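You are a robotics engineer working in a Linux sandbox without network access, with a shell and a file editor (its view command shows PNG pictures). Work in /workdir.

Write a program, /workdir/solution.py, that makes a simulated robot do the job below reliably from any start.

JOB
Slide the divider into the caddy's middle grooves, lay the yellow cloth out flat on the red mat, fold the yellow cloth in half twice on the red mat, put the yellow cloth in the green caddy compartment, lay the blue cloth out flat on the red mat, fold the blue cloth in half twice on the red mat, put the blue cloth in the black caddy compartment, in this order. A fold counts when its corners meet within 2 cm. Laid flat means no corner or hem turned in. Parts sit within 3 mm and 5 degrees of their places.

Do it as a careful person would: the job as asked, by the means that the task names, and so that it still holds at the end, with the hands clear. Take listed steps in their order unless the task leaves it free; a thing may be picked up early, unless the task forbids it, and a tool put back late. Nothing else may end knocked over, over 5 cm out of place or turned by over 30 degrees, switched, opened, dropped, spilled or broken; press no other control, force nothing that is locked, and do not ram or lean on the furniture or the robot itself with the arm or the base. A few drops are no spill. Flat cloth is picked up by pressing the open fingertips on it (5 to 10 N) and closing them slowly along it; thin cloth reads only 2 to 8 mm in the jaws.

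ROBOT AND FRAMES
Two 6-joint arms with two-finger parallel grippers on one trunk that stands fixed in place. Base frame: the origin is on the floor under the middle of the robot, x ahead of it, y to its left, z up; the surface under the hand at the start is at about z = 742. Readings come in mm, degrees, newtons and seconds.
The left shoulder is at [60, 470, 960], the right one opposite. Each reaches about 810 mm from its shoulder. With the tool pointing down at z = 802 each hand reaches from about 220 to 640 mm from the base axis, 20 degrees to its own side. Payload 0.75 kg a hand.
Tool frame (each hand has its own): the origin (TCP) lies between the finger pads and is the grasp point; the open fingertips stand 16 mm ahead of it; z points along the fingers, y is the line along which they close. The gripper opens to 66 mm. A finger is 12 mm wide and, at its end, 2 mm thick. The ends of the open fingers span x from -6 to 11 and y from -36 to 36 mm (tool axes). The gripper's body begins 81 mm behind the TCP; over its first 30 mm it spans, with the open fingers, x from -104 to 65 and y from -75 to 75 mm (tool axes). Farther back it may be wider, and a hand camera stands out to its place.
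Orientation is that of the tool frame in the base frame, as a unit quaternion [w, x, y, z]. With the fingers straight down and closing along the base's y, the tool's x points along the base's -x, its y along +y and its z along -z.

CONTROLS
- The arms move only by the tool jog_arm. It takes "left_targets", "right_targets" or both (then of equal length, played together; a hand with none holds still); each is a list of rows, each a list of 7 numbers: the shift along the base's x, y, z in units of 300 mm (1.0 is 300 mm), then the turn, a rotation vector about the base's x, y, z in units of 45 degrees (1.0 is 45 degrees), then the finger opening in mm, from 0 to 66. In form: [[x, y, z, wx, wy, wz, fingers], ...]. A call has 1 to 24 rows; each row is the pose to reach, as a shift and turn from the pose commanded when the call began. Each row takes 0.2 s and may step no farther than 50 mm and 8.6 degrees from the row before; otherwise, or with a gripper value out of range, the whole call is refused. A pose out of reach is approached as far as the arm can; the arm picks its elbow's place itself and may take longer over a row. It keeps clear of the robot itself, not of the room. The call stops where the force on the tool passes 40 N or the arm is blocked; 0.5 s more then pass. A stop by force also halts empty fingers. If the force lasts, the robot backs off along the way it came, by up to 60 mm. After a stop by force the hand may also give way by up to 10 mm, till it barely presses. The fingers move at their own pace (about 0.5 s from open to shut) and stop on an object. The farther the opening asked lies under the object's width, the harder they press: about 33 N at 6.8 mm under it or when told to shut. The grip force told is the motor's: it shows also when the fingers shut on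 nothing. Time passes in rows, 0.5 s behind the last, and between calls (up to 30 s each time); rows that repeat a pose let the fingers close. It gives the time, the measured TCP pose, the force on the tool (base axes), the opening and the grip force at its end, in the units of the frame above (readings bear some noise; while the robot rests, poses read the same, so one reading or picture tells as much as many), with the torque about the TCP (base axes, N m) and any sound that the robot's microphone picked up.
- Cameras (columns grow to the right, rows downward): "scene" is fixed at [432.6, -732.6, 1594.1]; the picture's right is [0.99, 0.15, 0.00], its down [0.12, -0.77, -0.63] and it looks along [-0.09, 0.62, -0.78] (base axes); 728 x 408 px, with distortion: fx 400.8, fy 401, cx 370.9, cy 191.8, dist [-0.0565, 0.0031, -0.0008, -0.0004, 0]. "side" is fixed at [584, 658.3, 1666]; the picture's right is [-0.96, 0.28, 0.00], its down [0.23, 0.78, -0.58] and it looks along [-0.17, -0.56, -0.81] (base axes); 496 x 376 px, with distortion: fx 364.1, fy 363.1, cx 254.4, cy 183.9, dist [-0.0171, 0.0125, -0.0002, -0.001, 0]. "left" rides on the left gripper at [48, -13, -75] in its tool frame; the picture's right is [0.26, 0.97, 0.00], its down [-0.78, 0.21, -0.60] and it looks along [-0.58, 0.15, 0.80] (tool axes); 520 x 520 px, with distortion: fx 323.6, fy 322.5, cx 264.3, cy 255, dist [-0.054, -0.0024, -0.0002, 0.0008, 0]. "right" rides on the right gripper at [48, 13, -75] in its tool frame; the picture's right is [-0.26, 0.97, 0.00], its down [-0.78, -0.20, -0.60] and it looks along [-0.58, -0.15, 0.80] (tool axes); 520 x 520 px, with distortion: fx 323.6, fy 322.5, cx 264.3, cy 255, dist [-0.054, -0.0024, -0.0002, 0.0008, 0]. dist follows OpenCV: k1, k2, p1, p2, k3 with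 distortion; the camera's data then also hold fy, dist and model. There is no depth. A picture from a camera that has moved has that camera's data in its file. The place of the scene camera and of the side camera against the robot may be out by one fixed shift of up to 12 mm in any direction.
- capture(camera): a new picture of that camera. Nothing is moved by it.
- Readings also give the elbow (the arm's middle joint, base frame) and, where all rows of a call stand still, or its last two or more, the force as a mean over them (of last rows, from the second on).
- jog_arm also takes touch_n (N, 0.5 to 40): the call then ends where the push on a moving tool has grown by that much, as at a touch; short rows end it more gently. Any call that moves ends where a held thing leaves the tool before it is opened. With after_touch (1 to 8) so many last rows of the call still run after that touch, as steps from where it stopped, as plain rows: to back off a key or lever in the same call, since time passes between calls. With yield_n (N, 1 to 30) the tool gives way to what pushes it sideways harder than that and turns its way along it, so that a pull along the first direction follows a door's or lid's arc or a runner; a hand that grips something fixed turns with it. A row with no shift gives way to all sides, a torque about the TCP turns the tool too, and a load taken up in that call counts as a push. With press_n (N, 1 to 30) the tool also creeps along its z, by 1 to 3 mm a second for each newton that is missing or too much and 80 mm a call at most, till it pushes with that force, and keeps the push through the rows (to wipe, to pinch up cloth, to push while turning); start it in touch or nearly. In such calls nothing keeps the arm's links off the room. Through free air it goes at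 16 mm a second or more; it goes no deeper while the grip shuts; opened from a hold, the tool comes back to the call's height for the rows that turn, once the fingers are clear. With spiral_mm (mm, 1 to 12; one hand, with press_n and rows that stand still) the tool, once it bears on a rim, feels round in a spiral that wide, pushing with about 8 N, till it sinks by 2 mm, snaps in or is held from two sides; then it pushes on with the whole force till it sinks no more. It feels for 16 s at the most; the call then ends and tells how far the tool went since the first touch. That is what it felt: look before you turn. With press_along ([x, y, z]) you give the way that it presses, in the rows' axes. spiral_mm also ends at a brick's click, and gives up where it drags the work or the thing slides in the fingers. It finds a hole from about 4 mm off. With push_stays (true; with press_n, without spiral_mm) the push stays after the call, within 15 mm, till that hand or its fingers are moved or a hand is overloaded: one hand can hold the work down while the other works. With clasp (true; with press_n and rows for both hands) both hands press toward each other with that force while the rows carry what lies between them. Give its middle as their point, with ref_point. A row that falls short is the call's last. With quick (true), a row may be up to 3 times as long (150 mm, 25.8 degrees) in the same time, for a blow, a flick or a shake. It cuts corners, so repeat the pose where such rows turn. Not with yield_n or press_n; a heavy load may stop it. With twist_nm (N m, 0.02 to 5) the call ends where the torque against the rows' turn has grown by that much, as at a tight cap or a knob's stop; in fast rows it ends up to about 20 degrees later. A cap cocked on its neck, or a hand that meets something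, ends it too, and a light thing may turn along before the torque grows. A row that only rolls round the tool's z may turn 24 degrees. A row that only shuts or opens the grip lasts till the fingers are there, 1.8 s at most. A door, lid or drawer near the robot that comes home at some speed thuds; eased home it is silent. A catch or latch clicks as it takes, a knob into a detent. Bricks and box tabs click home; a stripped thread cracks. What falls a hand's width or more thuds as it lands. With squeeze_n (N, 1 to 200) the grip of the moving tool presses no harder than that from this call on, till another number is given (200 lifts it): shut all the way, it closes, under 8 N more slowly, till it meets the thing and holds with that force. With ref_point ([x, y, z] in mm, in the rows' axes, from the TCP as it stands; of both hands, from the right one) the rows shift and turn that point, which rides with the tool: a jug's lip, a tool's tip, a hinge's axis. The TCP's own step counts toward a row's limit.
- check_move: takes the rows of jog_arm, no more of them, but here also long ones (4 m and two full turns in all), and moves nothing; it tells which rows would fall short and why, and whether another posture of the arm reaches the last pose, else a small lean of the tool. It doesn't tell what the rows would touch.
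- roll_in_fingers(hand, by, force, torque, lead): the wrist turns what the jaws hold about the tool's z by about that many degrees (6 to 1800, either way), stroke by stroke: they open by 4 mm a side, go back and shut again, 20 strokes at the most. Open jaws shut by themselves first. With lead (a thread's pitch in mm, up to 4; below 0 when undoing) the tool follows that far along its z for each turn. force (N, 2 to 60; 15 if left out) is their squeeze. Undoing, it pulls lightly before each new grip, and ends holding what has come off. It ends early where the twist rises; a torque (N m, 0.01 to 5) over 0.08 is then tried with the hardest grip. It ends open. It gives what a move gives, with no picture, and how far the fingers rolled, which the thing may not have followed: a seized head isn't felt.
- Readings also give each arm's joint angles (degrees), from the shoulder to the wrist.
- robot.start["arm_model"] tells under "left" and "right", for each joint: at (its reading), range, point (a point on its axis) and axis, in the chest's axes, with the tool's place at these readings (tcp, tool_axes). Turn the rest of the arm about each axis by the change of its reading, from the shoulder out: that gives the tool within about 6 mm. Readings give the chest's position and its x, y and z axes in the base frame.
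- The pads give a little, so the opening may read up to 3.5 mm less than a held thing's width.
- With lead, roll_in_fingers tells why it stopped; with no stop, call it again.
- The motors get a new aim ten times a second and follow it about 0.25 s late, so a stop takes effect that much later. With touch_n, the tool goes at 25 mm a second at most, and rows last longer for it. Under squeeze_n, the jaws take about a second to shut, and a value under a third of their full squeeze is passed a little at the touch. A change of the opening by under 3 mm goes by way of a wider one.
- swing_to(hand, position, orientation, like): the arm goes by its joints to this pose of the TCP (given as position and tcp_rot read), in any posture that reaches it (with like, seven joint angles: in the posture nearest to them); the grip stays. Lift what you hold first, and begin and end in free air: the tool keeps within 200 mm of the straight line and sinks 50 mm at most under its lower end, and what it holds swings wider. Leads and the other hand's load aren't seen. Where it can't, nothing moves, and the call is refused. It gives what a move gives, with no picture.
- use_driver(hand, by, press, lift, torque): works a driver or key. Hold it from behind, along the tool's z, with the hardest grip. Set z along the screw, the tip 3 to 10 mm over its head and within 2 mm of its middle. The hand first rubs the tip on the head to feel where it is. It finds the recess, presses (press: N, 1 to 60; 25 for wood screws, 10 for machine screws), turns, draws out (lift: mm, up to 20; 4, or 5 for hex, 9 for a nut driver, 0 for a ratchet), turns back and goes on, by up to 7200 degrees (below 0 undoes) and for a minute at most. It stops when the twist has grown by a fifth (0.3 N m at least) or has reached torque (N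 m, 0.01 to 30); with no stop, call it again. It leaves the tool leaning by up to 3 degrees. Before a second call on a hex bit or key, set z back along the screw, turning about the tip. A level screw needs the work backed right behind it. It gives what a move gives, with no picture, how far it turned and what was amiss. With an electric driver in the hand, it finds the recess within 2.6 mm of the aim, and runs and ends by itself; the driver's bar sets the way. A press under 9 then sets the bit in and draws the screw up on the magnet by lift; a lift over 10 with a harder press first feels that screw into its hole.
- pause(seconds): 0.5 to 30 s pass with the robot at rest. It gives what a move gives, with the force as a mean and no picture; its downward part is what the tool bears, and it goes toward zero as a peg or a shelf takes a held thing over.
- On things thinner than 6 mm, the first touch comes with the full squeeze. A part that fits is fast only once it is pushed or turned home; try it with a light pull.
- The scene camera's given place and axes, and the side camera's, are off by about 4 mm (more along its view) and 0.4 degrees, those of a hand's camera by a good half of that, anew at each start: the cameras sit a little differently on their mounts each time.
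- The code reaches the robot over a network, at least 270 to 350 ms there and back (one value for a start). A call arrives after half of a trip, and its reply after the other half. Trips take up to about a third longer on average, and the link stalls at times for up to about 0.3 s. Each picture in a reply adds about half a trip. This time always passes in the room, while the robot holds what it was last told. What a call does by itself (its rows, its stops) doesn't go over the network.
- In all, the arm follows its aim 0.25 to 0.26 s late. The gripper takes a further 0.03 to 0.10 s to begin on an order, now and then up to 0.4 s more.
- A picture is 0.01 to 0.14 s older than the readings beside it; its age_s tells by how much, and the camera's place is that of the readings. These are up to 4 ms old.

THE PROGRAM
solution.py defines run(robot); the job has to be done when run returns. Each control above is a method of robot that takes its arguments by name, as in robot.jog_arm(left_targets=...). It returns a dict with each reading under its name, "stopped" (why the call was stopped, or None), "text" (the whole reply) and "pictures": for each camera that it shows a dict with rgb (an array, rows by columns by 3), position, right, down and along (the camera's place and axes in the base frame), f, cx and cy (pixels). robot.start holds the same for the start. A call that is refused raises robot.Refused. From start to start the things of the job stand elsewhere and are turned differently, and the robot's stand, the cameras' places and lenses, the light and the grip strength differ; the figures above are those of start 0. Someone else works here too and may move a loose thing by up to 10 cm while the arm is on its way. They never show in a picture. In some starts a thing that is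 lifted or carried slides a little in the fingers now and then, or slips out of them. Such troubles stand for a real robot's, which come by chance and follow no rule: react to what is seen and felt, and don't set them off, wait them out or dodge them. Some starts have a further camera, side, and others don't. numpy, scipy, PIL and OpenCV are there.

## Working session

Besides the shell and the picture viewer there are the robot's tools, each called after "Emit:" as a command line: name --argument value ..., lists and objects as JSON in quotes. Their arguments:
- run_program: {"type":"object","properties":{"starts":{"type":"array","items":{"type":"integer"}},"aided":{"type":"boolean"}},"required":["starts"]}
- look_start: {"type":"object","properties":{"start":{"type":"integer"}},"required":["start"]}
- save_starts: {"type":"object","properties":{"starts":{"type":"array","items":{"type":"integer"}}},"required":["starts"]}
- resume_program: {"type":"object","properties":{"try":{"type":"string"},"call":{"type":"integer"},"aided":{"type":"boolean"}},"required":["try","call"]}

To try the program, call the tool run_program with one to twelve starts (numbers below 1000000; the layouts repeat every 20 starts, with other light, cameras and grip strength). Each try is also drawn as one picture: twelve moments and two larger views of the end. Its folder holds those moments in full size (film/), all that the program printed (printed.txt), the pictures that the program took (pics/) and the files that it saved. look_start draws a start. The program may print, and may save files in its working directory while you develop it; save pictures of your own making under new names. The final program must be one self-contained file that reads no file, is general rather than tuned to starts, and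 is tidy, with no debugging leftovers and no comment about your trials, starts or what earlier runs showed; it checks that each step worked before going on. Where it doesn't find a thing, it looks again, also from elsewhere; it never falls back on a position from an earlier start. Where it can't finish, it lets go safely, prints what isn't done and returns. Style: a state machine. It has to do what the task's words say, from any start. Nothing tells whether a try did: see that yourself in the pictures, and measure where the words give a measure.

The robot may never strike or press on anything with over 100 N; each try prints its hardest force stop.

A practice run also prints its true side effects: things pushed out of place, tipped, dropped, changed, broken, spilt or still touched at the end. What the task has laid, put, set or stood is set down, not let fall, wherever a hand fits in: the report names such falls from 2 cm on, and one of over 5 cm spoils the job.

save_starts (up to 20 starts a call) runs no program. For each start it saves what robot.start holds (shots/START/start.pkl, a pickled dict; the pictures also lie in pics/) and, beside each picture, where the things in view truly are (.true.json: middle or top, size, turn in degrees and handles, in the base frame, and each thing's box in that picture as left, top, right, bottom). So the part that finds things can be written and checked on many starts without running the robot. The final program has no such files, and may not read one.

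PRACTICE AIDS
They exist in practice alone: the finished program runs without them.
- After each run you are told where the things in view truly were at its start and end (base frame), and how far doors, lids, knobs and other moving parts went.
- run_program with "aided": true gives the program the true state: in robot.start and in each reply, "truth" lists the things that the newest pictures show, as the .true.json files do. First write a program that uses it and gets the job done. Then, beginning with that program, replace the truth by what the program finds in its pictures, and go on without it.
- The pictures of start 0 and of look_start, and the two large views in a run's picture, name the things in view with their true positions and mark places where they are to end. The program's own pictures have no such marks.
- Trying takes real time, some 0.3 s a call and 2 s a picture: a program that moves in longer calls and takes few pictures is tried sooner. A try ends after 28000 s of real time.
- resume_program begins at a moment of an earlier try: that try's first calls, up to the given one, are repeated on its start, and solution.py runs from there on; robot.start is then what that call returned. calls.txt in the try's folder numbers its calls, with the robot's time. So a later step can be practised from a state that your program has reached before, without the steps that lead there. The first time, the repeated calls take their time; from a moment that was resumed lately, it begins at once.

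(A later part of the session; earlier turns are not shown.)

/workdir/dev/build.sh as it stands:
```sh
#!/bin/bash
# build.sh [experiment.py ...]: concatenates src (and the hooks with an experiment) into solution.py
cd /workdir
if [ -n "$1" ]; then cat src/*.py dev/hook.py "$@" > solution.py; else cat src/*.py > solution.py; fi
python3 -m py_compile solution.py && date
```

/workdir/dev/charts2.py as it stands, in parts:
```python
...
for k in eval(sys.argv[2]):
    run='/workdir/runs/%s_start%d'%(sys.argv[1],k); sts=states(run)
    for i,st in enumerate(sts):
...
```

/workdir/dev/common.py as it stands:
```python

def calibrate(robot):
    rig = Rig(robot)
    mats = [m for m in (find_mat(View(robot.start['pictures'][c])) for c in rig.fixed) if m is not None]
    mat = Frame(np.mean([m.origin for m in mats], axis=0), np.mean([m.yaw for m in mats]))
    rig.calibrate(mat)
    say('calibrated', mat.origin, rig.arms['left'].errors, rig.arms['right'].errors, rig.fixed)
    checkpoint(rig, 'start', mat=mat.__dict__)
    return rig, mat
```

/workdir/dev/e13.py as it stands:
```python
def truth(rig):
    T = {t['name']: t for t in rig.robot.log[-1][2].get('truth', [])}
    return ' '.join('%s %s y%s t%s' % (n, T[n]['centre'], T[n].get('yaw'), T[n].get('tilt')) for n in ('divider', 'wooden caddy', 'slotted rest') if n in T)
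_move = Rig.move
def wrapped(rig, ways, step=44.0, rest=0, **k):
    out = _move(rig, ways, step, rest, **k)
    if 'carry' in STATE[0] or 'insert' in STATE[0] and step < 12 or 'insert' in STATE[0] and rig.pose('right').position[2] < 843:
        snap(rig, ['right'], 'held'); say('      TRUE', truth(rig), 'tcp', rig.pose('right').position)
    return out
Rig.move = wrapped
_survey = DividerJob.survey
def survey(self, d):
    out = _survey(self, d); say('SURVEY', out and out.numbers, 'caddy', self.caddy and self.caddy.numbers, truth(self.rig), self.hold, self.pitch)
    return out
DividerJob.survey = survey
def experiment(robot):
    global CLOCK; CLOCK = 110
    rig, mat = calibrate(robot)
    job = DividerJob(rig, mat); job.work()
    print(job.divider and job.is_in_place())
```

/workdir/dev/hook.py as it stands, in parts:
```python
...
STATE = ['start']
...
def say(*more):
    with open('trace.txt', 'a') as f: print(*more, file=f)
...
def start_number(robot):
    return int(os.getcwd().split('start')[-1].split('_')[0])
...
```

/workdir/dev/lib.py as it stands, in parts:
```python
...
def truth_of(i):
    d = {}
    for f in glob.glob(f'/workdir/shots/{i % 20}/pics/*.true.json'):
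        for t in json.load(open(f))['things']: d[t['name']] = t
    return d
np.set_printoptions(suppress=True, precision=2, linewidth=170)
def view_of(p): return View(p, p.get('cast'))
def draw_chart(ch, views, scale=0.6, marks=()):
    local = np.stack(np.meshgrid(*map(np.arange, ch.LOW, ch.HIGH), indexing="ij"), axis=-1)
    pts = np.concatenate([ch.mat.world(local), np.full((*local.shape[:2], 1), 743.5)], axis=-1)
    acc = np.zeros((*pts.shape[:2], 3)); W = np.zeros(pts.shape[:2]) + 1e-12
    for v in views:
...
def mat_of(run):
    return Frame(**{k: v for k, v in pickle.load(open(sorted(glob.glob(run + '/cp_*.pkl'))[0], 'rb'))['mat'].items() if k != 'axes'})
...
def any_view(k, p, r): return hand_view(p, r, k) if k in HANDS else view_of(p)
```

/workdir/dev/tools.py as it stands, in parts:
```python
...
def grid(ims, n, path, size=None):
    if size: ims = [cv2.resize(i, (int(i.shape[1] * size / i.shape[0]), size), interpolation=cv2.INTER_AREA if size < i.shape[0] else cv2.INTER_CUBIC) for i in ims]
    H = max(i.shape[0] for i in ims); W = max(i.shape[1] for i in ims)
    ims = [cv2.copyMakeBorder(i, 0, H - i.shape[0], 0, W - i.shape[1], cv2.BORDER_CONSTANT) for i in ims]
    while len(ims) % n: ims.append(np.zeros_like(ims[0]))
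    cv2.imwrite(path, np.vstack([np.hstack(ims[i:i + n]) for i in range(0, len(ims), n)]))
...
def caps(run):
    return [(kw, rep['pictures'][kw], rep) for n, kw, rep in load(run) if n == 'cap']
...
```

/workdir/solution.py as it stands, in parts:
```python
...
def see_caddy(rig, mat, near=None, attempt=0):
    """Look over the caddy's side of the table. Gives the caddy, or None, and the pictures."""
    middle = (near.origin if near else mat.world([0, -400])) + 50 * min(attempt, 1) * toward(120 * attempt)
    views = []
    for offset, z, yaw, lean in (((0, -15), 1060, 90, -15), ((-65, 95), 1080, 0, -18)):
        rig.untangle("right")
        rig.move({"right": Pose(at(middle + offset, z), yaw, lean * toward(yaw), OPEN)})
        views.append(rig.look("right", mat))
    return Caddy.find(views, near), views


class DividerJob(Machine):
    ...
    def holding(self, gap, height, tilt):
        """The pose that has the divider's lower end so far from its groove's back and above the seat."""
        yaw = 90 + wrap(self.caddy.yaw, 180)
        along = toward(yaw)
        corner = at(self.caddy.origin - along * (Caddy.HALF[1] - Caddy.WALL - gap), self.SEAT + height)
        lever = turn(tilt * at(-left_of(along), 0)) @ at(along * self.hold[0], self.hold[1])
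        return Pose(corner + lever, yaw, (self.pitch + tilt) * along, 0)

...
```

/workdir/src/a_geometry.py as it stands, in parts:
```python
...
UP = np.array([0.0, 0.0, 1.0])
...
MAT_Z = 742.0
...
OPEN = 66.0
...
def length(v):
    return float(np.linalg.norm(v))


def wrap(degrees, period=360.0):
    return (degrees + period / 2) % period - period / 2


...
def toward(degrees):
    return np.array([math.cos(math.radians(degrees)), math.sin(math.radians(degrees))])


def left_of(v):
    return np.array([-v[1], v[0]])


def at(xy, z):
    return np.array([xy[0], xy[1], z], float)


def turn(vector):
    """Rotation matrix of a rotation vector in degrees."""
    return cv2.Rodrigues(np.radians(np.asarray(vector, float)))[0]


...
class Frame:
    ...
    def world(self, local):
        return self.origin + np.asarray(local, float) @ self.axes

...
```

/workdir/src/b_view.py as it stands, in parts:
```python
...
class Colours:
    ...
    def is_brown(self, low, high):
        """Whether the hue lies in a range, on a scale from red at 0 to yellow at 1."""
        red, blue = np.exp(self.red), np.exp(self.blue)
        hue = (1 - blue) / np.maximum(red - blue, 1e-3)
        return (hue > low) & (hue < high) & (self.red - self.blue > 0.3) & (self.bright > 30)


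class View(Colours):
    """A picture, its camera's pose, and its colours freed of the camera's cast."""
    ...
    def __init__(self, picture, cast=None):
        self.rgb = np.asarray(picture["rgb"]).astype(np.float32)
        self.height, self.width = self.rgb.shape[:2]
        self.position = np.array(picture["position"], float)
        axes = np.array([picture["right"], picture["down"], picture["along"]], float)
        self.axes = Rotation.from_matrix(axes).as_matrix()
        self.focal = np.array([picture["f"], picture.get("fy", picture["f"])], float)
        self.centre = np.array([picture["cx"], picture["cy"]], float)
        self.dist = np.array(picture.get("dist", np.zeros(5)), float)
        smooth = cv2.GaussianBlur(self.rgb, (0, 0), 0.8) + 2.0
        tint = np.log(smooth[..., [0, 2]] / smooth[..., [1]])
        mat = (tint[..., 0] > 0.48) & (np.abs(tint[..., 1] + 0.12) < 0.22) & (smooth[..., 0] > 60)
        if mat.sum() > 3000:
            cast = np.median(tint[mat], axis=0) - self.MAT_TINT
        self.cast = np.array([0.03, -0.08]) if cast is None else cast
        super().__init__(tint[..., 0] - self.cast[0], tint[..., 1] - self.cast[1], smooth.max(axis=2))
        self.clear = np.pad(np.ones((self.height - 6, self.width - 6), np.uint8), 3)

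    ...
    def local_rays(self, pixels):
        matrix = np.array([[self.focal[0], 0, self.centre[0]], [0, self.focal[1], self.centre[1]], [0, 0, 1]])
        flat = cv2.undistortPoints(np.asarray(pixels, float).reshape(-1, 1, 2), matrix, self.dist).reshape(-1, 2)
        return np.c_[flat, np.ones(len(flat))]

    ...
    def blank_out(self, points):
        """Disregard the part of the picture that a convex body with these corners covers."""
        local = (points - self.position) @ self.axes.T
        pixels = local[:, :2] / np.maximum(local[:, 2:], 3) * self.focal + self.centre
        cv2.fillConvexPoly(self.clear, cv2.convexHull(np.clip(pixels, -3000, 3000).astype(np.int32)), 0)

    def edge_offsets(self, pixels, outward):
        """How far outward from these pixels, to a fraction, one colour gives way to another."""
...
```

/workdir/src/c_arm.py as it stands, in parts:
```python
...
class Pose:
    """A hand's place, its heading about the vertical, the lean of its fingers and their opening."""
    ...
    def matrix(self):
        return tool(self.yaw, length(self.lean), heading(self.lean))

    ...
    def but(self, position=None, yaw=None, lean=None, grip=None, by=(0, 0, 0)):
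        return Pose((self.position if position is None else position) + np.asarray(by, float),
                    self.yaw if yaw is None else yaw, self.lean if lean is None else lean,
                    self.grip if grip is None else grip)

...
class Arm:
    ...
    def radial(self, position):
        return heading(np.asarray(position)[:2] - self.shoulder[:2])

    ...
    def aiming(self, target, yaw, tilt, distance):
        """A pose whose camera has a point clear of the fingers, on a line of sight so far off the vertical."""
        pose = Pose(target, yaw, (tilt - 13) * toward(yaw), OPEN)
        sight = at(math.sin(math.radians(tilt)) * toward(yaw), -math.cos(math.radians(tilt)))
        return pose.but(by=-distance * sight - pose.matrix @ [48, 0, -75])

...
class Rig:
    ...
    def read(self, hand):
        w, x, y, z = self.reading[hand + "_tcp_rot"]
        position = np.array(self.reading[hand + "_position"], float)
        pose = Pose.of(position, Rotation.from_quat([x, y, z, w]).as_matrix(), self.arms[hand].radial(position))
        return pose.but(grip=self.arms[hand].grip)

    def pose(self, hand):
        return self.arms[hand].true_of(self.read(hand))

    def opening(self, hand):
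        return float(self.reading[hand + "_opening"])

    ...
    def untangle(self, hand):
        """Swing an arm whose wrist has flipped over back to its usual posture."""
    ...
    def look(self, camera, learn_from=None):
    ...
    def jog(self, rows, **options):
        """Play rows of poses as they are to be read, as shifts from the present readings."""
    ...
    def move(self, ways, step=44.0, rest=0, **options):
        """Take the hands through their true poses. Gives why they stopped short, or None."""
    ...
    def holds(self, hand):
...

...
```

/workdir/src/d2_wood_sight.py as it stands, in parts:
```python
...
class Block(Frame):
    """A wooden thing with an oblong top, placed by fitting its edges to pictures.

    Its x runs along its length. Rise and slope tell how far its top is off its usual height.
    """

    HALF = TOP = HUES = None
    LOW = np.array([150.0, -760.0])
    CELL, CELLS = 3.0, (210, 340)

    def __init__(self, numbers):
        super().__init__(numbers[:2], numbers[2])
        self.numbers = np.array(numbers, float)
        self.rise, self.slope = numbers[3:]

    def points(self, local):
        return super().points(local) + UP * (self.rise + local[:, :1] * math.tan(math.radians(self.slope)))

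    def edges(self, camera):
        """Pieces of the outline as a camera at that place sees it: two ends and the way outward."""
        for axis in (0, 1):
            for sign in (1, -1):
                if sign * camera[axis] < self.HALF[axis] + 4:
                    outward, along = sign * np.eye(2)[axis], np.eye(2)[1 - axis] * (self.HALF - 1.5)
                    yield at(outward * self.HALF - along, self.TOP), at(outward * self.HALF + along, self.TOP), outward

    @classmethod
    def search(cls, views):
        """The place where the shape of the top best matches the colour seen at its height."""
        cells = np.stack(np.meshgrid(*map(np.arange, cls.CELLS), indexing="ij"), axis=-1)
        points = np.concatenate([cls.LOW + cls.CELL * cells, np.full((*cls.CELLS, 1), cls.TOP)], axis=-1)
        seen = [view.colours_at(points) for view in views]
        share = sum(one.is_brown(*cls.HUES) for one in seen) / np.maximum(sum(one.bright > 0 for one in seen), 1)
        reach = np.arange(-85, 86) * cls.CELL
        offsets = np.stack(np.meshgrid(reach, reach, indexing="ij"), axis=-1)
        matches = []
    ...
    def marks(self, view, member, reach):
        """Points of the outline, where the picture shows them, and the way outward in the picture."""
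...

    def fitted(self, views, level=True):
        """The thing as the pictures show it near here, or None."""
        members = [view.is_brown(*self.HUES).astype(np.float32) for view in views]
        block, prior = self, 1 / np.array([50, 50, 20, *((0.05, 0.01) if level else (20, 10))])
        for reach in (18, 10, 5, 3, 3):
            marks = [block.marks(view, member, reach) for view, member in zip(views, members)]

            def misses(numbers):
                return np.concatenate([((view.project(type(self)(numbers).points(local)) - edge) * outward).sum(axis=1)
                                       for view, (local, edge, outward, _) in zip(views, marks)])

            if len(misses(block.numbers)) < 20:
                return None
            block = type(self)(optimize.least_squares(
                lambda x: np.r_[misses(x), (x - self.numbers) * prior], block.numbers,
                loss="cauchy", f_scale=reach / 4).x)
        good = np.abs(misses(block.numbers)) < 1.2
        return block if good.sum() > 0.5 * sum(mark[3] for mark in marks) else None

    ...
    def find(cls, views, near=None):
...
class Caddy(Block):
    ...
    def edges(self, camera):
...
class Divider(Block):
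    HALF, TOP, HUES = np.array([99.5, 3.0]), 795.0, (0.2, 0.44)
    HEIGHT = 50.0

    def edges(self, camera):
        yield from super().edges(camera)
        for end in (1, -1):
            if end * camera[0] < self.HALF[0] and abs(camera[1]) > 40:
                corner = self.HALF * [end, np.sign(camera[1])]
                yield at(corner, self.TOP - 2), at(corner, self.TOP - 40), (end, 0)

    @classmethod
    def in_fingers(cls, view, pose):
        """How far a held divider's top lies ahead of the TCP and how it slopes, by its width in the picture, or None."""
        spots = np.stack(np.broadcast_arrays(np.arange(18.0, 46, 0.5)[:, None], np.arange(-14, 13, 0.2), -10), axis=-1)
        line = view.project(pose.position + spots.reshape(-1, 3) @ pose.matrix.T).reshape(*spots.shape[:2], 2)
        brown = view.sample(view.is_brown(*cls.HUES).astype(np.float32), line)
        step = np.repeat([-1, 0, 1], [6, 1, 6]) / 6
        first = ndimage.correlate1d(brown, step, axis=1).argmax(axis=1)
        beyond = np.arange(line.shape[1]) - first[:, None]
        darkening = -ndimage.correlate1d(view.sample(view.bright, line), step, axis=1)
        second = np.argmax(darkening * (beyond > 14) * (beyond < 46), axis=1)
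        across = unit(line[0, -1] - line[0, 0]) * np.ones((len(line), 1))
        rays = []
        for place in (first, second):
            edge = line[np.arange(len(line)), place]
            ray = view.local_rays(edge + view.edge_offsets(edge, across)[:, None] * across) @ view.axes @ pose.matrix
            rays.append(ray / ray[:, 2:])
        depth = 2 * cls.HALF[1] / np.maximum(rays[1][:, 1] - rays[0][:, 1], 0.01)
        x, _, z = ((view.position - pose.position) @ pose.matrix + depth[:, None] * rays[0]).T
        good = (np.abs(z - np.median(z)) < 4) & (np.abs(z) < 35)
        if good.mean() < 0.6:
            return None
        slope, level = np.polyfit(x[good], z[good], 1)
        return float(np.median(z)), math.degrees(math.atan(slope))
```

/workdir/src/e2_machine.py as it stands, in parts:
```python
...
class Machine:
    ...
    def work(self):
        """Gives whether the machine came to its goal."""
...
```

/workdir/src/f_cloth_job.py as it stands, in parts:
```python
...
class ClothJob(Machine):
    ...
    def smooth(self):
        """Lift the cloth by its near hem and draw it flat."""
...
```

```bash
cd /workdir; python3 - <<'E'
p='src/b_view.py'; s=open(p).read()
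s=s.replace('''        mat = (tint[..., 0] > 0.48) & (np.abs(tint[..., 1] + 0.12) < 0.22) & (smooth[..., 0] > 60)
        if mat.sum() > 3000:
            cast = np.median(tint[mat], axis=0) - self.MAT_TINT
        self.cast = np.array([0.03, -0.08]) if cast is None else cast
        super().__init__(tint[..., 0] - self.cast[0], tint[..., 1] - self.cast[1], smooth.max(axis=2))
''','''        mat = (tint[..., 0] > 0.48) & (np.abs(tint[..., 1] + 0.12) < 0.22) & (smooth[..., 0] > 60)
        self.cast = np.median(tint[mat], axis=0) - self.MAT_TINT if cast is None and mat.sum() > 3000 else cast
        tint -= (0.03, -0.08) if self.cast is None else self.cast
        super().__init__(tint[..., 0], tint[..., 1], smooth.max(axis=2))
''')
open(p,'w').write(s)
p='src/d2_wood_sight.py'; s=open(p).read()
i=s.index('''    def edges(self, camera):
        yield from super().edges(camera)
        for end in (1, -1):'''); j=s.index('    @classmethod\n    def in_fingers')
s=s[:i]+s[j:]
s=s.replace('''    HALF = TOP = HUES = None
    LOW = np.array([150.0, -760.0])
    CELL, CELLS = 3.0, (210, 340)''','''    HALF = TOP = HUES = None
    LOW = np.array([130.0, -700.0])
    CELL, CELLS = 3.0, (210, 300)''')
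s=s.replace('''    def fitted(self, views, level=True):''','''    def fitted(self, views, level=True, share=0.5):''').replace("good.sum() > 0.5 * sum","good.sum() > share * sum")
s=s.replace('''    HEIGHT = 50.0
''','''    HEIGHT, TOP_WIDTH = 50.0, 4.85
''')
s=s.replace('''        """How far a held divider's top lies ahead of the TCP and how it slopes, by its width in the picture, or None."""''','''        """How high a held divider's top stands above the TCP, by its width in the hand's picture, or None."""''')
i=s.index("        rays = []\n        for place in (first")
s=s[:i]+'''        sides = []
        for place in (first, second):
            edge = line[np.arange(len(line)), place]
            ray = view.local_rays(edge + view.edge_offsets(edge, across)[:, None] * across) @ view.axes @ pose.matrix
            sides.append(ray[:, 1] / ray[:, 2])
        heights = (pose.position - view.position) @ pose.matrix[:, 2] - cls.TOP_WIDTH / np.maximum(sides[1] - sides[0], 0.01)
        height = float(np.median(heights))
        return height if np.mean(np.abs(heights - height) < 4) > 0.55 and -16 < height < 26 else None
'''
open(p,'w').write(s)
p='dev/lib.py'; s=open(p).read()
s=s.replace("def view_of(p): return View(p, p.get('cast'))","def view_of(p): return View(p, p.get('cast'))\ndef fix_casts(run):\n    first = {}; out = caps(run)\n    for k, p, r in out: p['cast'] = first.setdefault(k, p.get('cast'))\n    return out")
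open(p,'w').write(s)
E
cd dev; cat > dv5.py <<'E'
from lib import *
import sys
for k in eval(sys.argv[2]):
    run='/workdir/runs/%s_start%d'%(sys.argv[1],k); mat=mat_of(run); C=fix_casts(run)
    c0=Caddy([*mat.world([5,-405]),0,0,0])
    def sh(tag):
        vs=[any_view(kk,p,r) for kk,p,r in C if tag in r['tag'] and 'survey' in r['tag']][:2]
        if not vs: return None,None
        r=Divider.search(vs[:1]).fitted(vs[:1]); return vs, r and r.fitted(vs,False,0.8)
    vs,d=sh('find'); T=truth_of(k); tm=np.array(T['red mat']['top'][:2]); D=np.r_[mat.world(np.array(T['divider']['centre'][:2])-tm),T['divider']['yaw']+mat.yaw,0,0]
    out=[k,d and (d.numbers-D).round(1)]
    v=[any_view(kk,p,r) for kk,p,r in C if 'grasp' in r['tag']][:1]; a=d and d.fitted(v); out.append(a and (a.numbers-d.numbers)[:3].round(1))
    vs,d=sh('check')
    if vs: c=Caddy.find(vs,c0); out+=['|',c and (c.numbers-c0.numbers)[:3].round(1),d and c and (d.numbers-c.numbers).round(1)]
    print(*out)
E
python3 dv5.py 015 "range(100,112)"
```

```text
100 [ 0.6 -1.   0.4  0.1 -0. ] [-1.2  0.1  0. ] | [-2.4 -6.7 -0.6] [ -1.   -0.8 -89.3   1.3  -0. ]
101 [ 0.  -0.7  0.1  0.5  0.6] [-2.4 -0.  -0. ] | [ 0.4 -4.6 -0.2] [ -0.8  -1.  -89.2   1.2  -0.1]
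102 [ 0.7  0.  -0.3 -0.6  0. ] [-0.5  0.3  0.1] | [ 0.2 -9.8 -0. ] [ -0.6  -0.7 -89.6   1.1   0.1]
103 [-0.  -0.2  0.6 -0.8 -0.2] [ 0.1 -0.2  0. ] | [ 0.6 -2.4 -0.6] None
104 [ 0.6 -0.3 -0.1 -1.2 -0.1] [-0.6 -0.2  0.1] | [ -2.5 -10.6  -0.8] None
105 [-0.  -0.2  0.3 -0.7 -0.1] [0.6 0.3 0.1] | [ 0.9 -0.6 -0. ] None
106 [-0.1 -0.4 -0.4  0.4  0. ] [-0.7  0.2  0.2] | [-1.1 -4.4 -0.5] [ -0.9  -1.4 -89.2   1.   -1.2]
107 [ 0.1 -1.2  0.5  0.1 -0.2] [-1.   0.1  0.1] | [-0.9 -4.4 -0.4] [ -0.5  -0.9 -89.4   1.1  -0.1]
108 [-1.4 -0.3  0.1  0.4  0.5] [-0.2  2.3 -0.8] | [ 2.   0.2 -0.4] [ -2.2  -6.1 -90.2  19.   -9.6]
109 [-0.2 -0.7 -0.1  0.3 -0.1] [-0.4  0.3  0.1]
110 [-0.2 -0.5 -0.3 -0.3 -0.1] [0.7 0.6 0.1] | [-0.3 -7.9 -0.7] [ -0.9  -0.7 -89.3   1.   -0.3]
111 [ 0.  -0.6 -0.   0.9  0.4] [-2.5  0.4  0.1] | [-2.7 -9.5 -0.7] [ -0.6  -0.5 -89.6   1.    0.3]
```

```bash
cd /workdir/dev; python3 - <<'E'
from lib import *
ims=[]
for k in (103,104,105,106):
    run='/workdir/runs/015_start%d'%k; mat=mat_of(run); C=fix_casts(run)
    vs=[any_view(kk,p,r) for kk,p,r in C if 'check' in r['tag']][:2]
    s=Divider.search(vs[:1]); r=s.fitted(vs[:1]); d=r and r.fitted(vs,False,0.1)
    print(k,s.numbers,r and r.numbers,d and d.numbers)
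    for v in vs:
        im=np.clip(v.rgb[:,:,::-1]*1.2,0,255).astype(np.uint8); b=v.is_brown(*Divider.HUES); im2=im.copy(); im2[b]=(255,0,255)
        for e in (d or s).marks(v,b.astype(np.float32),3)[1]: cv2.circle(im,tuple(e.round().astype(int)),1,(0,255,0),-1)
        if k in(104,106): ims.append(np.vstack([im[30:180,100:440],im2[30:180,100:440]]))
grid(ims[:8],4,'/workdir/pics/o.png',330)
E
```

```text
103 [ 406. -388.  -90.    0.    0.] [ 403.84 -385.4   -89.61    0.     -0.  ] [ 405.08 -390.84  -89.85   10.71   -3.89]
104 [ 448. -364.  -90.    0.    0.] None None
105 [ 418. -400.  -90.    0.    0.] [ 414.51 -390.9   -90.01    0.     -0.  ] [ 415.75 -396.88  -89.98   11.85   -3.35]
106 [ 391. -406.  -90.    0.    0.] [ 389.02 -403.33  -89.69    0.      0.  ] [ 388.8  -404.34  -89.62    0.13   -1.21]
```

View /workdir/pics/o.png

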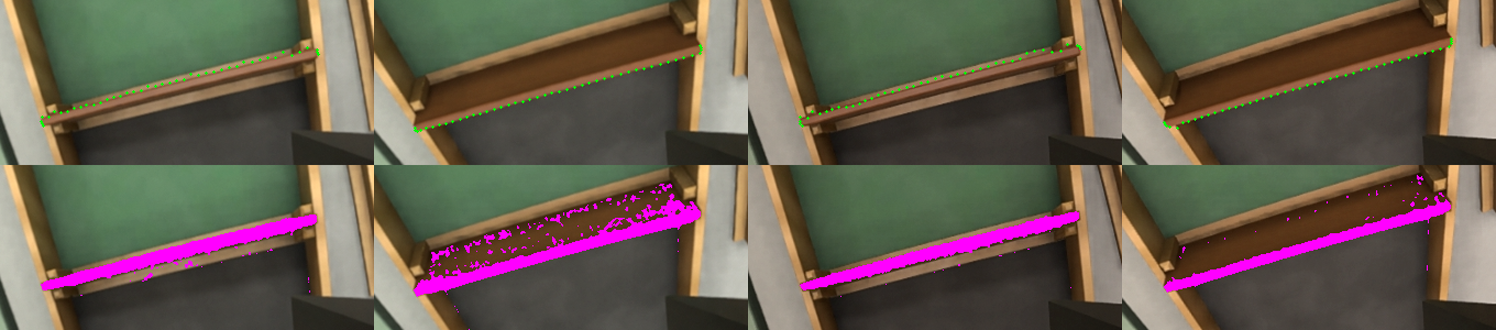

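```bash
cd /workdir; cat > src/e3_divider_job.py <<'E'


# ---------------------------------------------------------------- the work on the divider

def see_caddy(rig, mat, near=None, attempt=0):
    """Look over the caddy's side of the table. Gives the caddy, or None, and the pictures."""
    middle = (near.origin if near else mat.world([0, -400])) + 50 * min(attempt, 1) * toward(120 * attempt)
    views = []
    for offset, z, yaw, lean in (((-65, 95), 1080, 0, -18), ((0, -15), 1060, 90, -15)):
        rig.untangle("right")
        rig.move({"right": Pose(at(middle + offset, z), yaw, lean * toward(yaw))})
        views.append(rig.look("right", mat))
    return Caddy.find(views, near), views


class DividerJob(Machine):
    FIRST = "find"
    LIMITS = dict(find=8, grasp=6, carry=8, insert=6, reseat=5, check=6)
    SEAT = Divider.TOP - Divider.HEIGHT
    DEPTH = 17.0

    def __init__(self, rig, mat):
        self.rig, self.mat, self.arm = rig, mat, rig.arms["right"]
        self.caddy = self.divider = None
        self.off_middle, self.depth, self.pitch = 0.0, self.DEPTH, 0.0

    def survey(self, rough):
        """Place the divider from two views across it. Gives the views."""
        yaw = 45 + wrap(rough.yaw + 45, 180)
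        views = []
        for tilt in (14, 38):
            self.rig.move({"right": self.arm.aiming(at(rough.origin, rough.TOP), yaw, tilt, 260)})
            views.append(self.rig.look("right", self.mat))
        level = Divider.search(views[:1]).fitted(views[:1], share=0.3)
        self.divider = level and level.fitted(views, level=False, share=0.75)
        return views

    def is_in_place(self):
        divider, caddy = self.divider, self.caddy
        return (length(divider.origin - caddy.origin) < 5 and abs(divider.rise) < 5
                and abs(wrap(divider.yaw - caddy.yaw - 90, 180)) < 2.5 and abs(divider.slope) < 2.5)

    def holding(self, gap, height, tilt):
        """The pose that has the divider's lower end so far from its groove's back and above the seat."""
        yaw = 90 + wrap(self.caddy.yaw, 180)
        along = toward(yaw)
        corner = at(self.caddy.origin - along * (Caddy.HALF[1] - Caddy.WALL - gap), self.SEAT + height)
        lever = at(along * (Divider.HALF[0] + self.off_middle), Divider.HEIGHT - self.depth)
        return Pose(corner + turn(tilt * at(-left_of(along), 0)) @ lever, yaw, (self.pitch + tilt) * along, 0)

    def shut(self):
        """Gives whether the fingers, told to shut, hold the divider."""
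        self.rig.jog({"right": [self.rig.read("right").but(grip=0)] * 3}, squeeze_n=40)
        return self.rig.holds("right") and 2 < self.rig.opening("right") < 9

    def still_held(self):
        return self.rig.holds("right") and self.rig.opening("right") > 2 or self.shut()

    def look_at_grip(self):
        """Note how far the divider has slid in the fingers. Gives the view."""
        view = self.rig.look("right")
        depth = Divider.in_fingers(view, self.rig.pose("right"))
        if depth is not None and depth < self.depth - 4:
            self.depth = depth
        return view

    def lift(self, height):
        """Go straight up, making up for the arm's lag as it turns from sinking to rising."""
        now = self.rig.pose("right")
        lag = 7 * toward(self.arm.radial(now.position))
        return self.rig.move({"right": [now.but(by=at(lag, 12)), now.but(by=at(lag, height + 8))]}, step=16)

    def open_and_rise(self):
        now = self.rig.pose("right")
        self.rig.move({"right": [now.but(grip=36)] * 2})
        self.lift(70)

    def press_down(self):
        self.rig.jog({"right": [self.rig.read("right")] * 10}, press_n=7, press_along=[0, 0, -1])

    # -- states

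    def find(self):
        self.rig.move({"right": self.rig.pose("right").but(grip=OPEN)})
        caddy, views = see_caddy(self.rig, self.mat, self.caddy, self.visits["find"] - 1)
        rough = Divider.search(views + [self.rig.look("scene")])
        if caddy is None or rough.origin[0] < 230:
            return "find"
        self.caddy = caddy
        self.survey(rough)
        if self.divider is None or self.divider.rise < -15:
            return "find"
        return "done" if self.is_in_place() else "grasp"

    def grasp(self):
        rig, divider = self.rig, self.divider
        yaw = 45 + wrap(divider.yaw - 45, 180)
        slope = divider.slope * (toward(yaw) @ divider.axes[0]) * (abs(divider.slope) > 2)
        top = divider.TOP + divider.rise * (abs(divider.rise) > 2.5)
        pose = Pose(at(divider.origin, top), yaw, slope * toward(yaw), 36)
        pose = pose.but(by=self.DEPTH * pose.matrix[:, 2])
        if rig.move({"right": pose.but(by=95 * UP, grip=OPEN)}):
            return "find"
        again = divider.fitted([rig.look("right")])
        if again is None or length(again.origin - divider.origin) > 7:
            return "find"
        if any(rig.move({"right": pose.but(by=height * UP)}, step=25) for height in (42, 14, 5, 0)) or not self.shut():
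            self.open_and_rise()
            return "find"
        now = rig.pose("right")
        self.off_middle = (now.position - pose.position)[:2] @ toward(yaw)
        self.depth = self.DEPTH + pose.position[2] - now.position[2]
        self.pitch = (now.lean - pose.lean) @ toward(yaw)
        return "carry"

    def carry(self):
        """Take the divider over the caddy, and look there where the caddy now stands."""
        rig = self.rig
        self.lift(62)
        if not self.still_held():
            return "find"
        rig.move({"right": self.holding(-80, 72, 0)}, step=30)
        if not self.still_held():
            return "find"
        view, now = self.look_at_grip(), rig.pose("right")
        view.blank_out(now.position + np.array([(x, y, z) for x in (-100, 50) for y in (-5, 5)
                                                for z in (-self.DEPTH, 55 - self.depth)]) @ now.matrix.T)
        again = self.caddy.fitted([view])
        if again is None or length(again.origin - self.caddy.origin) > 4:
            self.caddy = see_caddy(rig, self.mat, self.caddy)[0] or self.caddy
        rig.move({"right": self.holding(12, 64, 0)}, step=30)
        return "insert" if self.still_held() else "find"

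    def insert(self):
        """Set one end into its groove, level the divider into the other, and press it home."""
        rig = self.rig
        for gap, height in ((7, 60), (5, 53), (4.5, 47)):
            rig.move({"right": self.holding(gap, height, 7)}, step=12)
        self.look_at_grip()
        for gap, height, tilt, step in ((4.5, 42, 7, 12), (4, 27, 7, 6), (1, 27, 4.5, 4), (0.5, 26, 4.5, 4),
                                        (0.5, 23, 2, 3), (1, 8, 0, 6)):
            if rig.move({"right": self.holding(gap, height, tilt)}, step=step) or not self.still_held():
                break
        else:
            self.press_down()
        if not self.still_held():
            return "find"
        self.look_at_grip()
        if rig.pose("right").position[2] + self.depth > Divider.TOP + 8:
            return "reseat"
        self.open_and_rise()
        return "check"

    def reseat(self):
        """Stand the divider on the mat, which levels it, and take a full grip of it again."""
        rig = self.rig
        self.lift(50)
        now = rig.pose("right")
        pose = Pose(at(self.mat.world([0, -60]), MAT_Z + Divider.HEIGHT - self.DEPTH), now.yaw, grip=0)
        rig.move({"right": [pose.but(by=(now.position - pose.position) * UP), pose.but(by=32 * UP)]}, step=30)
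        if not self.still_held():
            return "find"
        self.press_down()
        pose = pose.but(position=at(rig.pose("right").position, pose.position[2]), grip=11)
        rig.move({"right": [rig.pose("right").but(grip=11), pose]}, step=6)
        rig.move({"right": pose})
        if not self.shut():
            return "find"
        now = rig.pose("right")
        self.depth, self.pitch = MAT_Z + Divider.HEIGHT - now.position[2], now.lean @ toward(now.yaw)
        return "carry"

    def check(self):
        views = self.survey(Divider([*self.caddy.origin, self.caddy.yaw + 90, 0, 0]))
        self.caddy = self.caddy.fitted(views) or self.caddy
        return "done" if self.divider and self.is_in_place() else "find"
E
python3 - <<'E'
p='/workdir/dev/e13.py'; s=open(p).read()
s=s.replace("""if 'carry' in STATE[0] or 'insert' in STATE[0] and step < 12 or 'insert' in STATE[0] and rig.pose('right').position[2] < 843:""","""if 'insert' in STATE[0] and step < 12:""")
s=s.replace("say('SURVEY', out and out.numbers,","say('SURVEY', self.divider and self.divider.numbers,").replace("self.hold, self.pitch)","'')")
s=s[:s.index('def experiment')]+'''_lg = DividerJob.look_at_grip
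def lg(self):
    v = _lg(self); say('GRIP', Divider.in_fingers(v, self.rig.pose('right')), self.depth, truth(self.rig), 'z %.1f' % self.rig.pose('right').position[2]); return v
DividerJob.look_at_grip = lg
_fit = Caddy.fitted
def fit(self, views, *a, **k):
    out = _fit(self, views, *a, **k); say('CADDY', STATE[0], out and (out.numbers - self.numbers)[:3]); return out
Caddy.fitted = fit
def experiment(robot):
    global CLOCK; CLOCK = 215
    rig, mat = calibrate(robot)
    job = DividerJob(rig, mat); job.work(); out = [job.divider and job.is_in_place()]
    while out[-1] and rig.reading['clock'] < 170:
        job.FIRST = 'reseat' if len(out) == 1 and start_number(robot) % 2 else 'grasp'
        if job.FIRST == 'reseat': job.visits = dict(grasp=0); job.grasp()
        job.work(); out.append(job.divider and job.is_in_place())
    print(out)
'''
open(p,'w').write(s)
E
dev/build.sh dev/common.py dev/e13.py
```

```text
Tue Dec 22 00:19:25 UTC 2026
```

Emit:
run_program --starts '[105,108,109,112,113,114,115,116,117,118,119,120]' --aided true

```text
start 105: the program ran to its end; ended at 216 s after 147 calls; force stops 0; side effects: none; picture: runs/016_start105/film.png
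truly, at the start (base frame, mm): divider middle [311.0, -255.0, 770.0], turned 1.0 degrees; yellow cloth middle [319.0, 320.0, 761.0]; red mat top [400.0, 0.0, 742.0], turned -90.0 degrees; green caddy compartment top [297.0, -405.0, 747.0], turned -90.0 degrees; blue cloth middle [538.0, 335.0, 757.0]; black caddy compartment top [513.0, -405.0, 747.0], turned -90.0 degrees; slotted rest middle [311.0, -255.0, 749.0], turned 1.0 degrees; wooden caddy middle [405.0, -405.0, 761.0], turned -90.0 degrees
truly, at the end (base frame, mm): divider middle [402.0, -409.0, 771.0], turned 90.0 degrees; yellow cloth middle [319.0, 320.0, 761.0]; red mat top [400.0, 0.0, 742.0], turned -90.0 degrees; green caddy compartment top [293.0, -407.0, 747.0], turned -90.0 degrees; blue cloth middle [538.0, 335.0, 757.0]; black caddy compartment top [509.0, -409.0, 747.0], turned -90.0 degrees; wooden caddy middle [401.0, -408.0, 761.0], turned -90.0 degrees; slotted rest middle [311.0, -255.0, 749.0], turned 1.0 degrees; battery tea light middle [270.0, -660.0, 758.0], turned -90.0 degrees; toadstool roof middle [440.0, -715.0, 768.0], turned -90.0 degrees; house wall middle [270.0, -755.0, 771.0], turned -90.0 degrees
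[np.True_, np.True_, np.True_]

start 108: the program ran to its end; ended at 223 s after 153 calls; force stops 0; side effects: none; picture: runs/016_start108/film.png
truly, at the start (base frame, mm): divider middle [326.0, -246.0, 770.0], turned -8.0 degrees; yellow cloth middle [319.0, 320.0, 761.0]; red mat top [400.0, 0.0, 742.0], turned -90.0 degrees; green caddy compartment top [297.0, -405.0, 747.0], turned -90.0 degrees; blue cloth middle [538.0, 335.0, 757.0]; black caddy compartment top [513.0, -405.0, 747.0], turned -90.0 degrees; slotted rest middle [326.0, -246.0, 749.0], turned -8.0 degrees; wooden caddy middle [405.0, -405.0, 761.0], turned -90.0 degrees
truly, at the end (base frame, mm): divider middle [396.0, -409.0, 771.0], turned 89.0 degrees; yellow cloth middle [319.0, 320.0, 761.0]; red mat top [400.0, 0.0, 742.0], turned -90.0 degrees; green caddy compartment top [288.0, -409.0, 747.0], turned -91.0 degrees; blue cloth middle [538.0, 335.0, 757.0]; black caddy compartment top [504.0, -411.0, 747.0], turned -91.0 degrees; wooden caddy middle [396.0, -410.0, 761.0], turned -91.0 degrees; slotted rest middle [324.0, -249.0, 749.0], turned -8.0 degrees; battery tea light middle [270.0, -660.0, 758.0], turned -90.0 degrees; toadstool roof middle [440.0, -715.0, 768.0], turned -90.0 degrees; house wall middle [270.0, -755.0, 771.0], turned -90.0 degrees
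[np.True_, np.True_, np.True_, np.True_]

start 109: the program ran to its end; ended at 220 s after 147 calls; force stops 0; side effects: none; picture: runs/016_start109/film.png
truly, at the start (base frame, mm): divider middle [356.0, -261.0, 770.0], turned 1.0 degrees; yellow cloth middle [319.0, 320.0, 761.0]; red mat top [400.0, 0.0, 742.0], turned -90.0 degrees; green caddy compartment top [297.0, -405.0, 747.0], turned -90.0 degrees; blue cloth middle [538.0, 335.0, 757.0]; black caddy compartment top [513.0, -405.0, 747.0], turned -90.0 degrees; slotted rest middle [356.0, -261.0, 749.0], turned 1.0 degrees; wooden caddy middle [405.0, -405.0, 761.0], turned -90.0 degrees
truly, at the end (base frame, mm): divider middle [403.0, -409.0, 771.0], turned 90.0 degrees; yellow cloth middle [319.0, 320.0, 761.0]; red mat top [400.0, 0.0, 742.0], turned -90.0 degrees; green caddy compartment top [295.0, -408.0, 747.0], turned -90.0 degrees; blue cloth middle [538.0, 335.0, 757.0]; black caddy compartment top [511.0, -408.0, 747.0], turned -90.0 degrees; wooden caddy middle [403.0, -408.0, 761.0], turned -90.0 degrees; slotted rest middle [355.0, -263.0, 749.0], turned 1.0 degrees; battery tea light middle [270.0, -660.0, 758.0], turned -90.0 degrees; toadstool roof middle [440.0, -715.0, 768.0], turned -90.0 degrees; house wall middle [270.0, -755.0, 771.0], turned -90.0 degrees
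[np.True_, np.True_, np.True_]

start 112: the program ran to its end; ended at 200 s after 141 calls; force stops 0; side effects: none; picture: runs/016_start112/film.png
truly, at the start (base frame, mm): divider middle [296.0, -251.0, 770.0], turned 8.0 degrees; yellow cloth middle [319.0, 320.0, 761.0]; red mat top [400.0, 0.0, 742.0], turned -90.0 degrees; green caddy compartment top [297.0, -405.0, 747.0], turned -90.0 degrees; blue cloth middle [538.0, 335.0, 757.0]; black caddy compartment top [513.0, -405.0, 747.0], turned -90.0 degrees; slotted rest middle [296.0, -251.0, 749.0], turned 8.0 degrees; wooden caddy middle [405.0, -405.0, 761.0], turned -90.0 degrees
truly, at the end (base frame, mm): divider middle [397.0, -408.0, 771.0], turned 90.0 degrees; yellow cloth middle [319.0, 320.0, 761.0]; red mat top [400.0, 0.0, 742.0], turned -90.0 degrees; green caddy compartment top [289.0, -408.0, 747.0], turned -90.0 degrees; blue cloth middle [538.0, 335.0, 757.0]; black caddy compartment top [505.0, -408.0, 747.0], turned -90.0 degrees; wooden caddy middle [397.0, -408.0, 761.0], turned -90.0 degrees; slotted rest middle [295.0, -254.0, 749.0], turned 8.0 degrees; toadstool roof middle [440.0, -715.0, 768.0], turned -90.0 degrees
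[np.True_, np.True_, np.True_]

start 113: the program ran to its end; ended at 233 s after 148 calls; force stops 0; side effects: caddy divider is still touched; picture: runs/016_start113/film.png
truly, at the start (base frame, mm): divider middle [336.0, -243.0, 770.0], turned 5.0 degrees; yellow cloth middle [369.0, 320.0, 761.0]; red mat top [450.0, 0.0, 742.0], turned -90.0 degrees; green caddy compartment top [347.0, -405.0, 747.0], turned -90.0 degrees; blue cloth middle [588.0, 335.0, 757.0]; black caddy compartment top [563.0, -405.0, 747.0], turned -90.0 degrees; slotted rest middle [336.0, -243.0, 749.0], turned 5.0 degrees; wooden caddy middle [455.0, -405.0, 761.0], turned -90.0 degrees
truly, at the end (base frame, mm): divider middle [458.0, -406.0, 836.0], turned 90.0 degrees; yellow cloth middle [369.0, 320.0, 761.0]; red mat top [450.0, 0.0, 742.0], turned -90.0 degrees; green caddy compartment top [351.0, -407.0, 747.0], turned -90.0 degrees; blue cloth middle [588.0, 335.0, 757.0]; black caddy compartment top [567.0, -407.0, 747.0], turned -90.0 degrees; wooden caddy middle [459.0, -407.0, 761.0], turned -90.0 degrees; slotted rest middle [336.0, -246.0, 749.0], turned 5.0 degrees; battery tea light middle [320.0, -660.0, 758.0], turned -90.0 degrees; toadstool roof middle [490.0, -715.0, 768.0], turned -90.0 degrees; house wall middle [320.0, -755.0, 771.0], turned -90.0 degrees
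[np.True_, False]

start 114: the program ran to its end; ended at 205 s after 141 calls; force stops 0; side effects: none; picture: runs/016_start114/film.png
truly, at the start (base frame, mm): divider middle [423.0, -242.0, 770.0], turned -3.0 degrees; yellow cloth middle [319.0, 320.0, 761.0]; red mat top [400.0, 0.0, 742.0], turned -90.0 degrees; green caddy compartment top [297.0, -405.0, 747.0], turned -90.0 degrees; blue cloth middle [538.0, 335.0, 757.0]; black caddy compartment top [513.0, -405.0, 747.0], turned -90.0 degrees; slotted rest middle [423.0, -242.0, 749.0], turned -3.0 degrees; wooden caddy middle [405.0, -405.0, 761.0], turned -90.0 degrees
truly, at the end (base frame, mm): divider middle [401.0, -411.0, 771.0], turned 90.0 degrees; yellow cloth middle [319.0, 320.0, 761.0]; red mat top [400.0, 0.0, 742.0], turned -90.0 degrees; green caddy compartment top [293.0, -410.0, 747.0], turned -90.0 degrees; blue cloth middle [538.0, 335.0, 757.0]; black caddy compartment top [509.0, -411.0, 747.0], turned -90.0 degrees; wooden caddy middle [401.0, -411.0, 761.0], turned -90.0 degrees; slotted rest middle [423.0, -242.0, 749.0], turned -3.0 degrees; battery tea light middle [270.0, -660.0, 758.0], turned -90.0 degrees; toadstool roof middle [440.0, -715.0, 768.0], turned -90.0 degrees; house wall middle [270.0, -755.0, 771.0], turned -90.0 degrees
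[np.True_, np.True_, np.True_]

start 115: the program ran to its end; ended at 171 s after 109 calls; force stops 0; side effects: none; picture: runs/016_start115/film.png
truly, at the start (base frame, mm): divider middle [369.0, -237.0, 770.0], turned 0.0 degrees; yellow cloth middle [319.0, 320.0, 761.0]; red mat top [400.0, 0.0, 742.0], turned -90.0 degrees; green caddy compartment top [297.0, -405.0, 747.0], turned -90.0 degrees; blue cloth middle [538.0, 335.0, 757.0]; black caddy compartment top [513.0, -405.0, 747.0], turned -90.0 degrees; slotted rest middle [369.0, -237.0, 749.0], turned 0.0 degrees; wooden caddy middle [405.0, -405.0, 761.0], turned -90.0 degrees
truly, at the end (base frame, mm): divider middle [405.0, -407.0, 771.0], turned 90.0 degrees; yellow cloth middle [319.0, 320.0, 761.0]; red mat top [400.0, 0.0, 742.0], turned -90.0 degrees; green caddy compartment top [296.0, -406.0, 747.0], turned -90.0 degrees; blue cloth middle [538.0, 335.0, 757.0]; black caddy compartment top [512.0, -406.0, 747.0], turned -90.0 degrees; wooden caddy middle [404.0, -406.0, 761.0], turned -90.0 degrees; slotted rest middle [368.0, -238.0, 749.0], turned 0.0 degrees; battery tea light middle [270.0, -660.0, 758.0], turned -90.0 degrees; toadstool roof middle [440.0, -715.0, 768.0], turned -90.0 degrees; house wall middle [270.0, -755.0, 771.0], turned -90.0 degrees
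[np.True_, np.True_]

start 116: the program ran to its end; ended at 203 s after 141 calls; force stops 0; side effects: none; picture: runs/016_start116/film.png
truly, at the start (base frame, mm): divider middle [321.0, -254.0, 770.0], turned 9.0 degrees; yellow cloth middle [319.0, 320.0, 761.0]; red mat top [400.0, 0.0, 742.0], turned -90.0 degrees; green caddy compartment top [297.0, -405.0, 747.0], turned -90.0 degrees; blue cloth middle [538.0, 335.0, 757.0]; black caddy compartment top [513.0, -405.0, 747.0], turned -90.0 degrees; slotted rest middle [321.0, -254.0, 749.0], turned 9.0 degrees
truly, at the end (base frame, mm): divider middle [409.0, -409.0, 771.0], turned 90.0 degrees; yellow cloth middle [319.0, 320.0, 761.0]; red mat top [400.0, 0.0, 742.0], turned -90.0 degrees; green caddy compartment top [301.0, -409.0, 747.0], turned -90.0 degrees; blue cloth middle [538.0, 335.0, 757.0]; black caddy compartment top [517.0, -410.0, 747.0], turned -90.0 degrees; wooden caddy middle [409.0, -409.0, 761.0], turned -90.0 degrees; slotted rest middle [321.0, -255.0, 749.0], turned 9.0 degrees; battery tea light middle [270.0, -660.0, 758.0], turned -90.0 degrees; toadstool roof middle [440.0, -715.0, 768.0], turned -90.0 degrees; house wall middle [270.0, -755.0, 771.0], turned -90.0 degrees
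[np.True_, np.True_, np.True_]

start 117: the program ran to its end; ended at 213 s after 147 calls; force stops 0; side effects: none; picture: runs/016_start117/film.png
truly, at the start (base frame, mm): divider middle [344.0, -245.0, 770.0], turned -1.0 degrees; yellow cloth middle [319.0, 320.0, 761.0]; red mat top [400.0, 0.0, 742.0], turned -90.0 degrees; green caddy compartment top [297.0, -405.0, 747.0], turned -90.0 degrees; blue cloth middle [538.0, 335.0, 757.0]; black caddy compartment top [513.0, -405.0, 747.0], turned -90.0 degrees; slotted rest middle [344.0, -245.0, 749.0], turned -1.0 degrees; wooden caddy middle [405.0, -405.0, 761.0], turned -90.0 degrees
truly, at the end (base frame, mm): divider middle [402.0, -405.0, 771.0], turned 90.0 degrees; yellow cloth middle [319.0, 320.0, 761.0]; red mat top [400.0, 0.0, 742.0], turned -90.0 degrees; green caddy compartment top [293.0, -405.0, 747.0], turned -90.0 degrees; blue cloth middle [538.0, 335.0, 757.0]; black caddy compartment top [509.0, -405.0, 747.0], turned -90.0 degrees; wooden caddy middle [401.0, -405.0, 761.0], turned -90.0 degrees; slotted rest middle [343.0, -248.0, 749.0], turned -1.0 degrees; battery tea light middle [270.0, -660.0, 758.0], turned -90.0 degrees; toadstool roof middle [440.0, -715.0, 768.0], turned -90.0 degrees; house wall middle [270.0, -755.0, 771.0], turned -90.0 degrees
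[np.True_, np.True_, np.True_]

start 118: the program ran to its end; ended at 199 s after 141 calls; force stops 0; side effects: none; picture: runs/016_start118/film.png
truly, at the start (base frame, mm): divider middle [372.0, -246.0, 770.0], turned -3.0 degrees; yellow cloth middle [319.0, 320.0, 761.0]; red mat top [400.0, 0.0, 742.0], turned -90.0 degrees; green caddy compartment top [297.0, -405.0, 747.0], turned -90.0 degrees; blue cloth middle [538.0, 335.0, 757.0]; black caddy compartment top [513.0, -405.0, 747.0], turned -90.0 degrees; slotted rest middle [372.0, -246.0, 749.0], turned -3.0 degrees; wooden caddy middle [405.0, -405.0, 761.0], turned -90.0 degrees
truly, at the end (base frame, mm): divider middle [407.0, -406.0, 771.0], turned 90.0 degrees; yellow cloth middle [319.0, 320.0, 761.0]; red mat top [400.0, 0.0, 742.0], turned -90.0 degrees; green caddy compartment top [298.0, -406.0, 747.0], turned -90.0 degrees; blue cloth middle [538.0, 335.0, 757.0]; black caddy compartment top [514.0, -405.0, 747.0], turned -90.0 degrees; wooden caddy middle [406.0, -406.0, 761.0], turned -90.0 degrees; slotted rest middle [371.0, -248.0, 749.0], turned -3.0 degrees; battery tea light middle [270.0, -660.0, 758.0], turned -90.0 degrees; toadstool roof middle [440.0, -715.0, 768.0], turned -90.0 degrees; house wall middle [270.0, -755.0, 771.0], turned -90.0 degrees
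[np.True_, np.True_, np.True_]

start 119: the program ran to its end; ended at 225 s after 140 calls; force stops 0; side effects: caddy divider is still touched; picture: runs/016_start119/film.png
truly, at the start (base frame, mm): divider middle [347.0, -206.0, 770.0], turned 0.0 degrees; yellow cloth middle [369.0, 370.0, 761.0]; red mat top [450.0, 50.0, 742.0], turned -90.0 degrees; green caddy compartment top [347.0, -355.0, 747.0], turned -90.0 degrees; blue cloth middle [588.0, 385.0, 757.0]; black caddy compartment top [563.0, -355.0, 747.0], turned -90.0 degrees; slotted rest middle [347.0, -206.0, 749.0], turned 0.0 degrees
truly, at the end (base frame, mm): divider middle [457.0, -346.0, 789.0], turned 90.0 degrees; yellow cloth middle [369.0, 370.0, 761.0]; red mat top [450.0, 50.0, 742.0], turned -90.0 degrees; green caddy compartment top [349.0, -355.0, 747.0], turned -90.0 degrees; blue cloth middle [588.0, 385.0, 757.0]; black caddy compartment top [565.0, -356.0, 747.0], turned -90.0 degrees; wooden caddy middle [457.0, -355.0, 761.0], turned -90.0 degrees; slotted rest middle [347.0, -209.0, 749.0], turned 0.0 degrees; battery tea light middle [320.0, -610.0, 758.0], turned -90.0 degrees; toadstool roof middle [490.0, -665.0, 768.0], turned -90.0 degrees; house wall middle [320.0, -705.0, 771.0], turned -90.0 degrees
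[np.True_, np.True_]

start 120: the program ran to its end; ended at 201 s after 141 calls; force stops 0; side effects: none; picture: runs/016_start120/film.png
truly, at the start (base frame, mm): divider middle [337.0, -197.0, 770.0], turned 7.0 degrees; yellow cloth middle [369.0, 370.0, 761.0]; red mat top [450.0, 50.0, 742.0], turned -90.0 degrees; green caddy compartment top [347.0, -355.0, 747.0], turned -90.0 degrees; blue cloth middle [588.0, 385.0, 757.0]; black caddy compartment top [563.0, -355.0, 747.0], turned -90.0 degrees; slotted rest middle [337.0, -197.0, 749.0], turned 7.0 degrees
truly, at the end (base frame, mm): divider middle [450.0, -358.0, 771.0], turned 89.0 degrees; yellow cloth middle [369.0, 370.0, 761.0]; red mat top [450.0, 50.0, 742.0], turned -90.0 degrees; green caddy compartment top [341.0, -358.0, 747.0], turned -91.0 degrees; blue cloth middle [588.0, 385.0, 757.0]; black caddy compartment top [557.0, -360.0, 747.0], turned -91.0 degrees; wooden caddy middle [449.0, -359.0, 761.0], turned -91.0 degrees; slotted rest middle [337.0, -198.0, 749.0], turned 7.0 degrees; battery tea light middle [320.0, -610.0, 758.0], turned -90.0 degrees; toadstool roof middle [490.0, -665.0, 768.0], turned -90.0 degrees; house wall middle [320.0, -705.0, 771.0], turned -90.0 degrees
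[np.True_, np.True_, np.True_]
```

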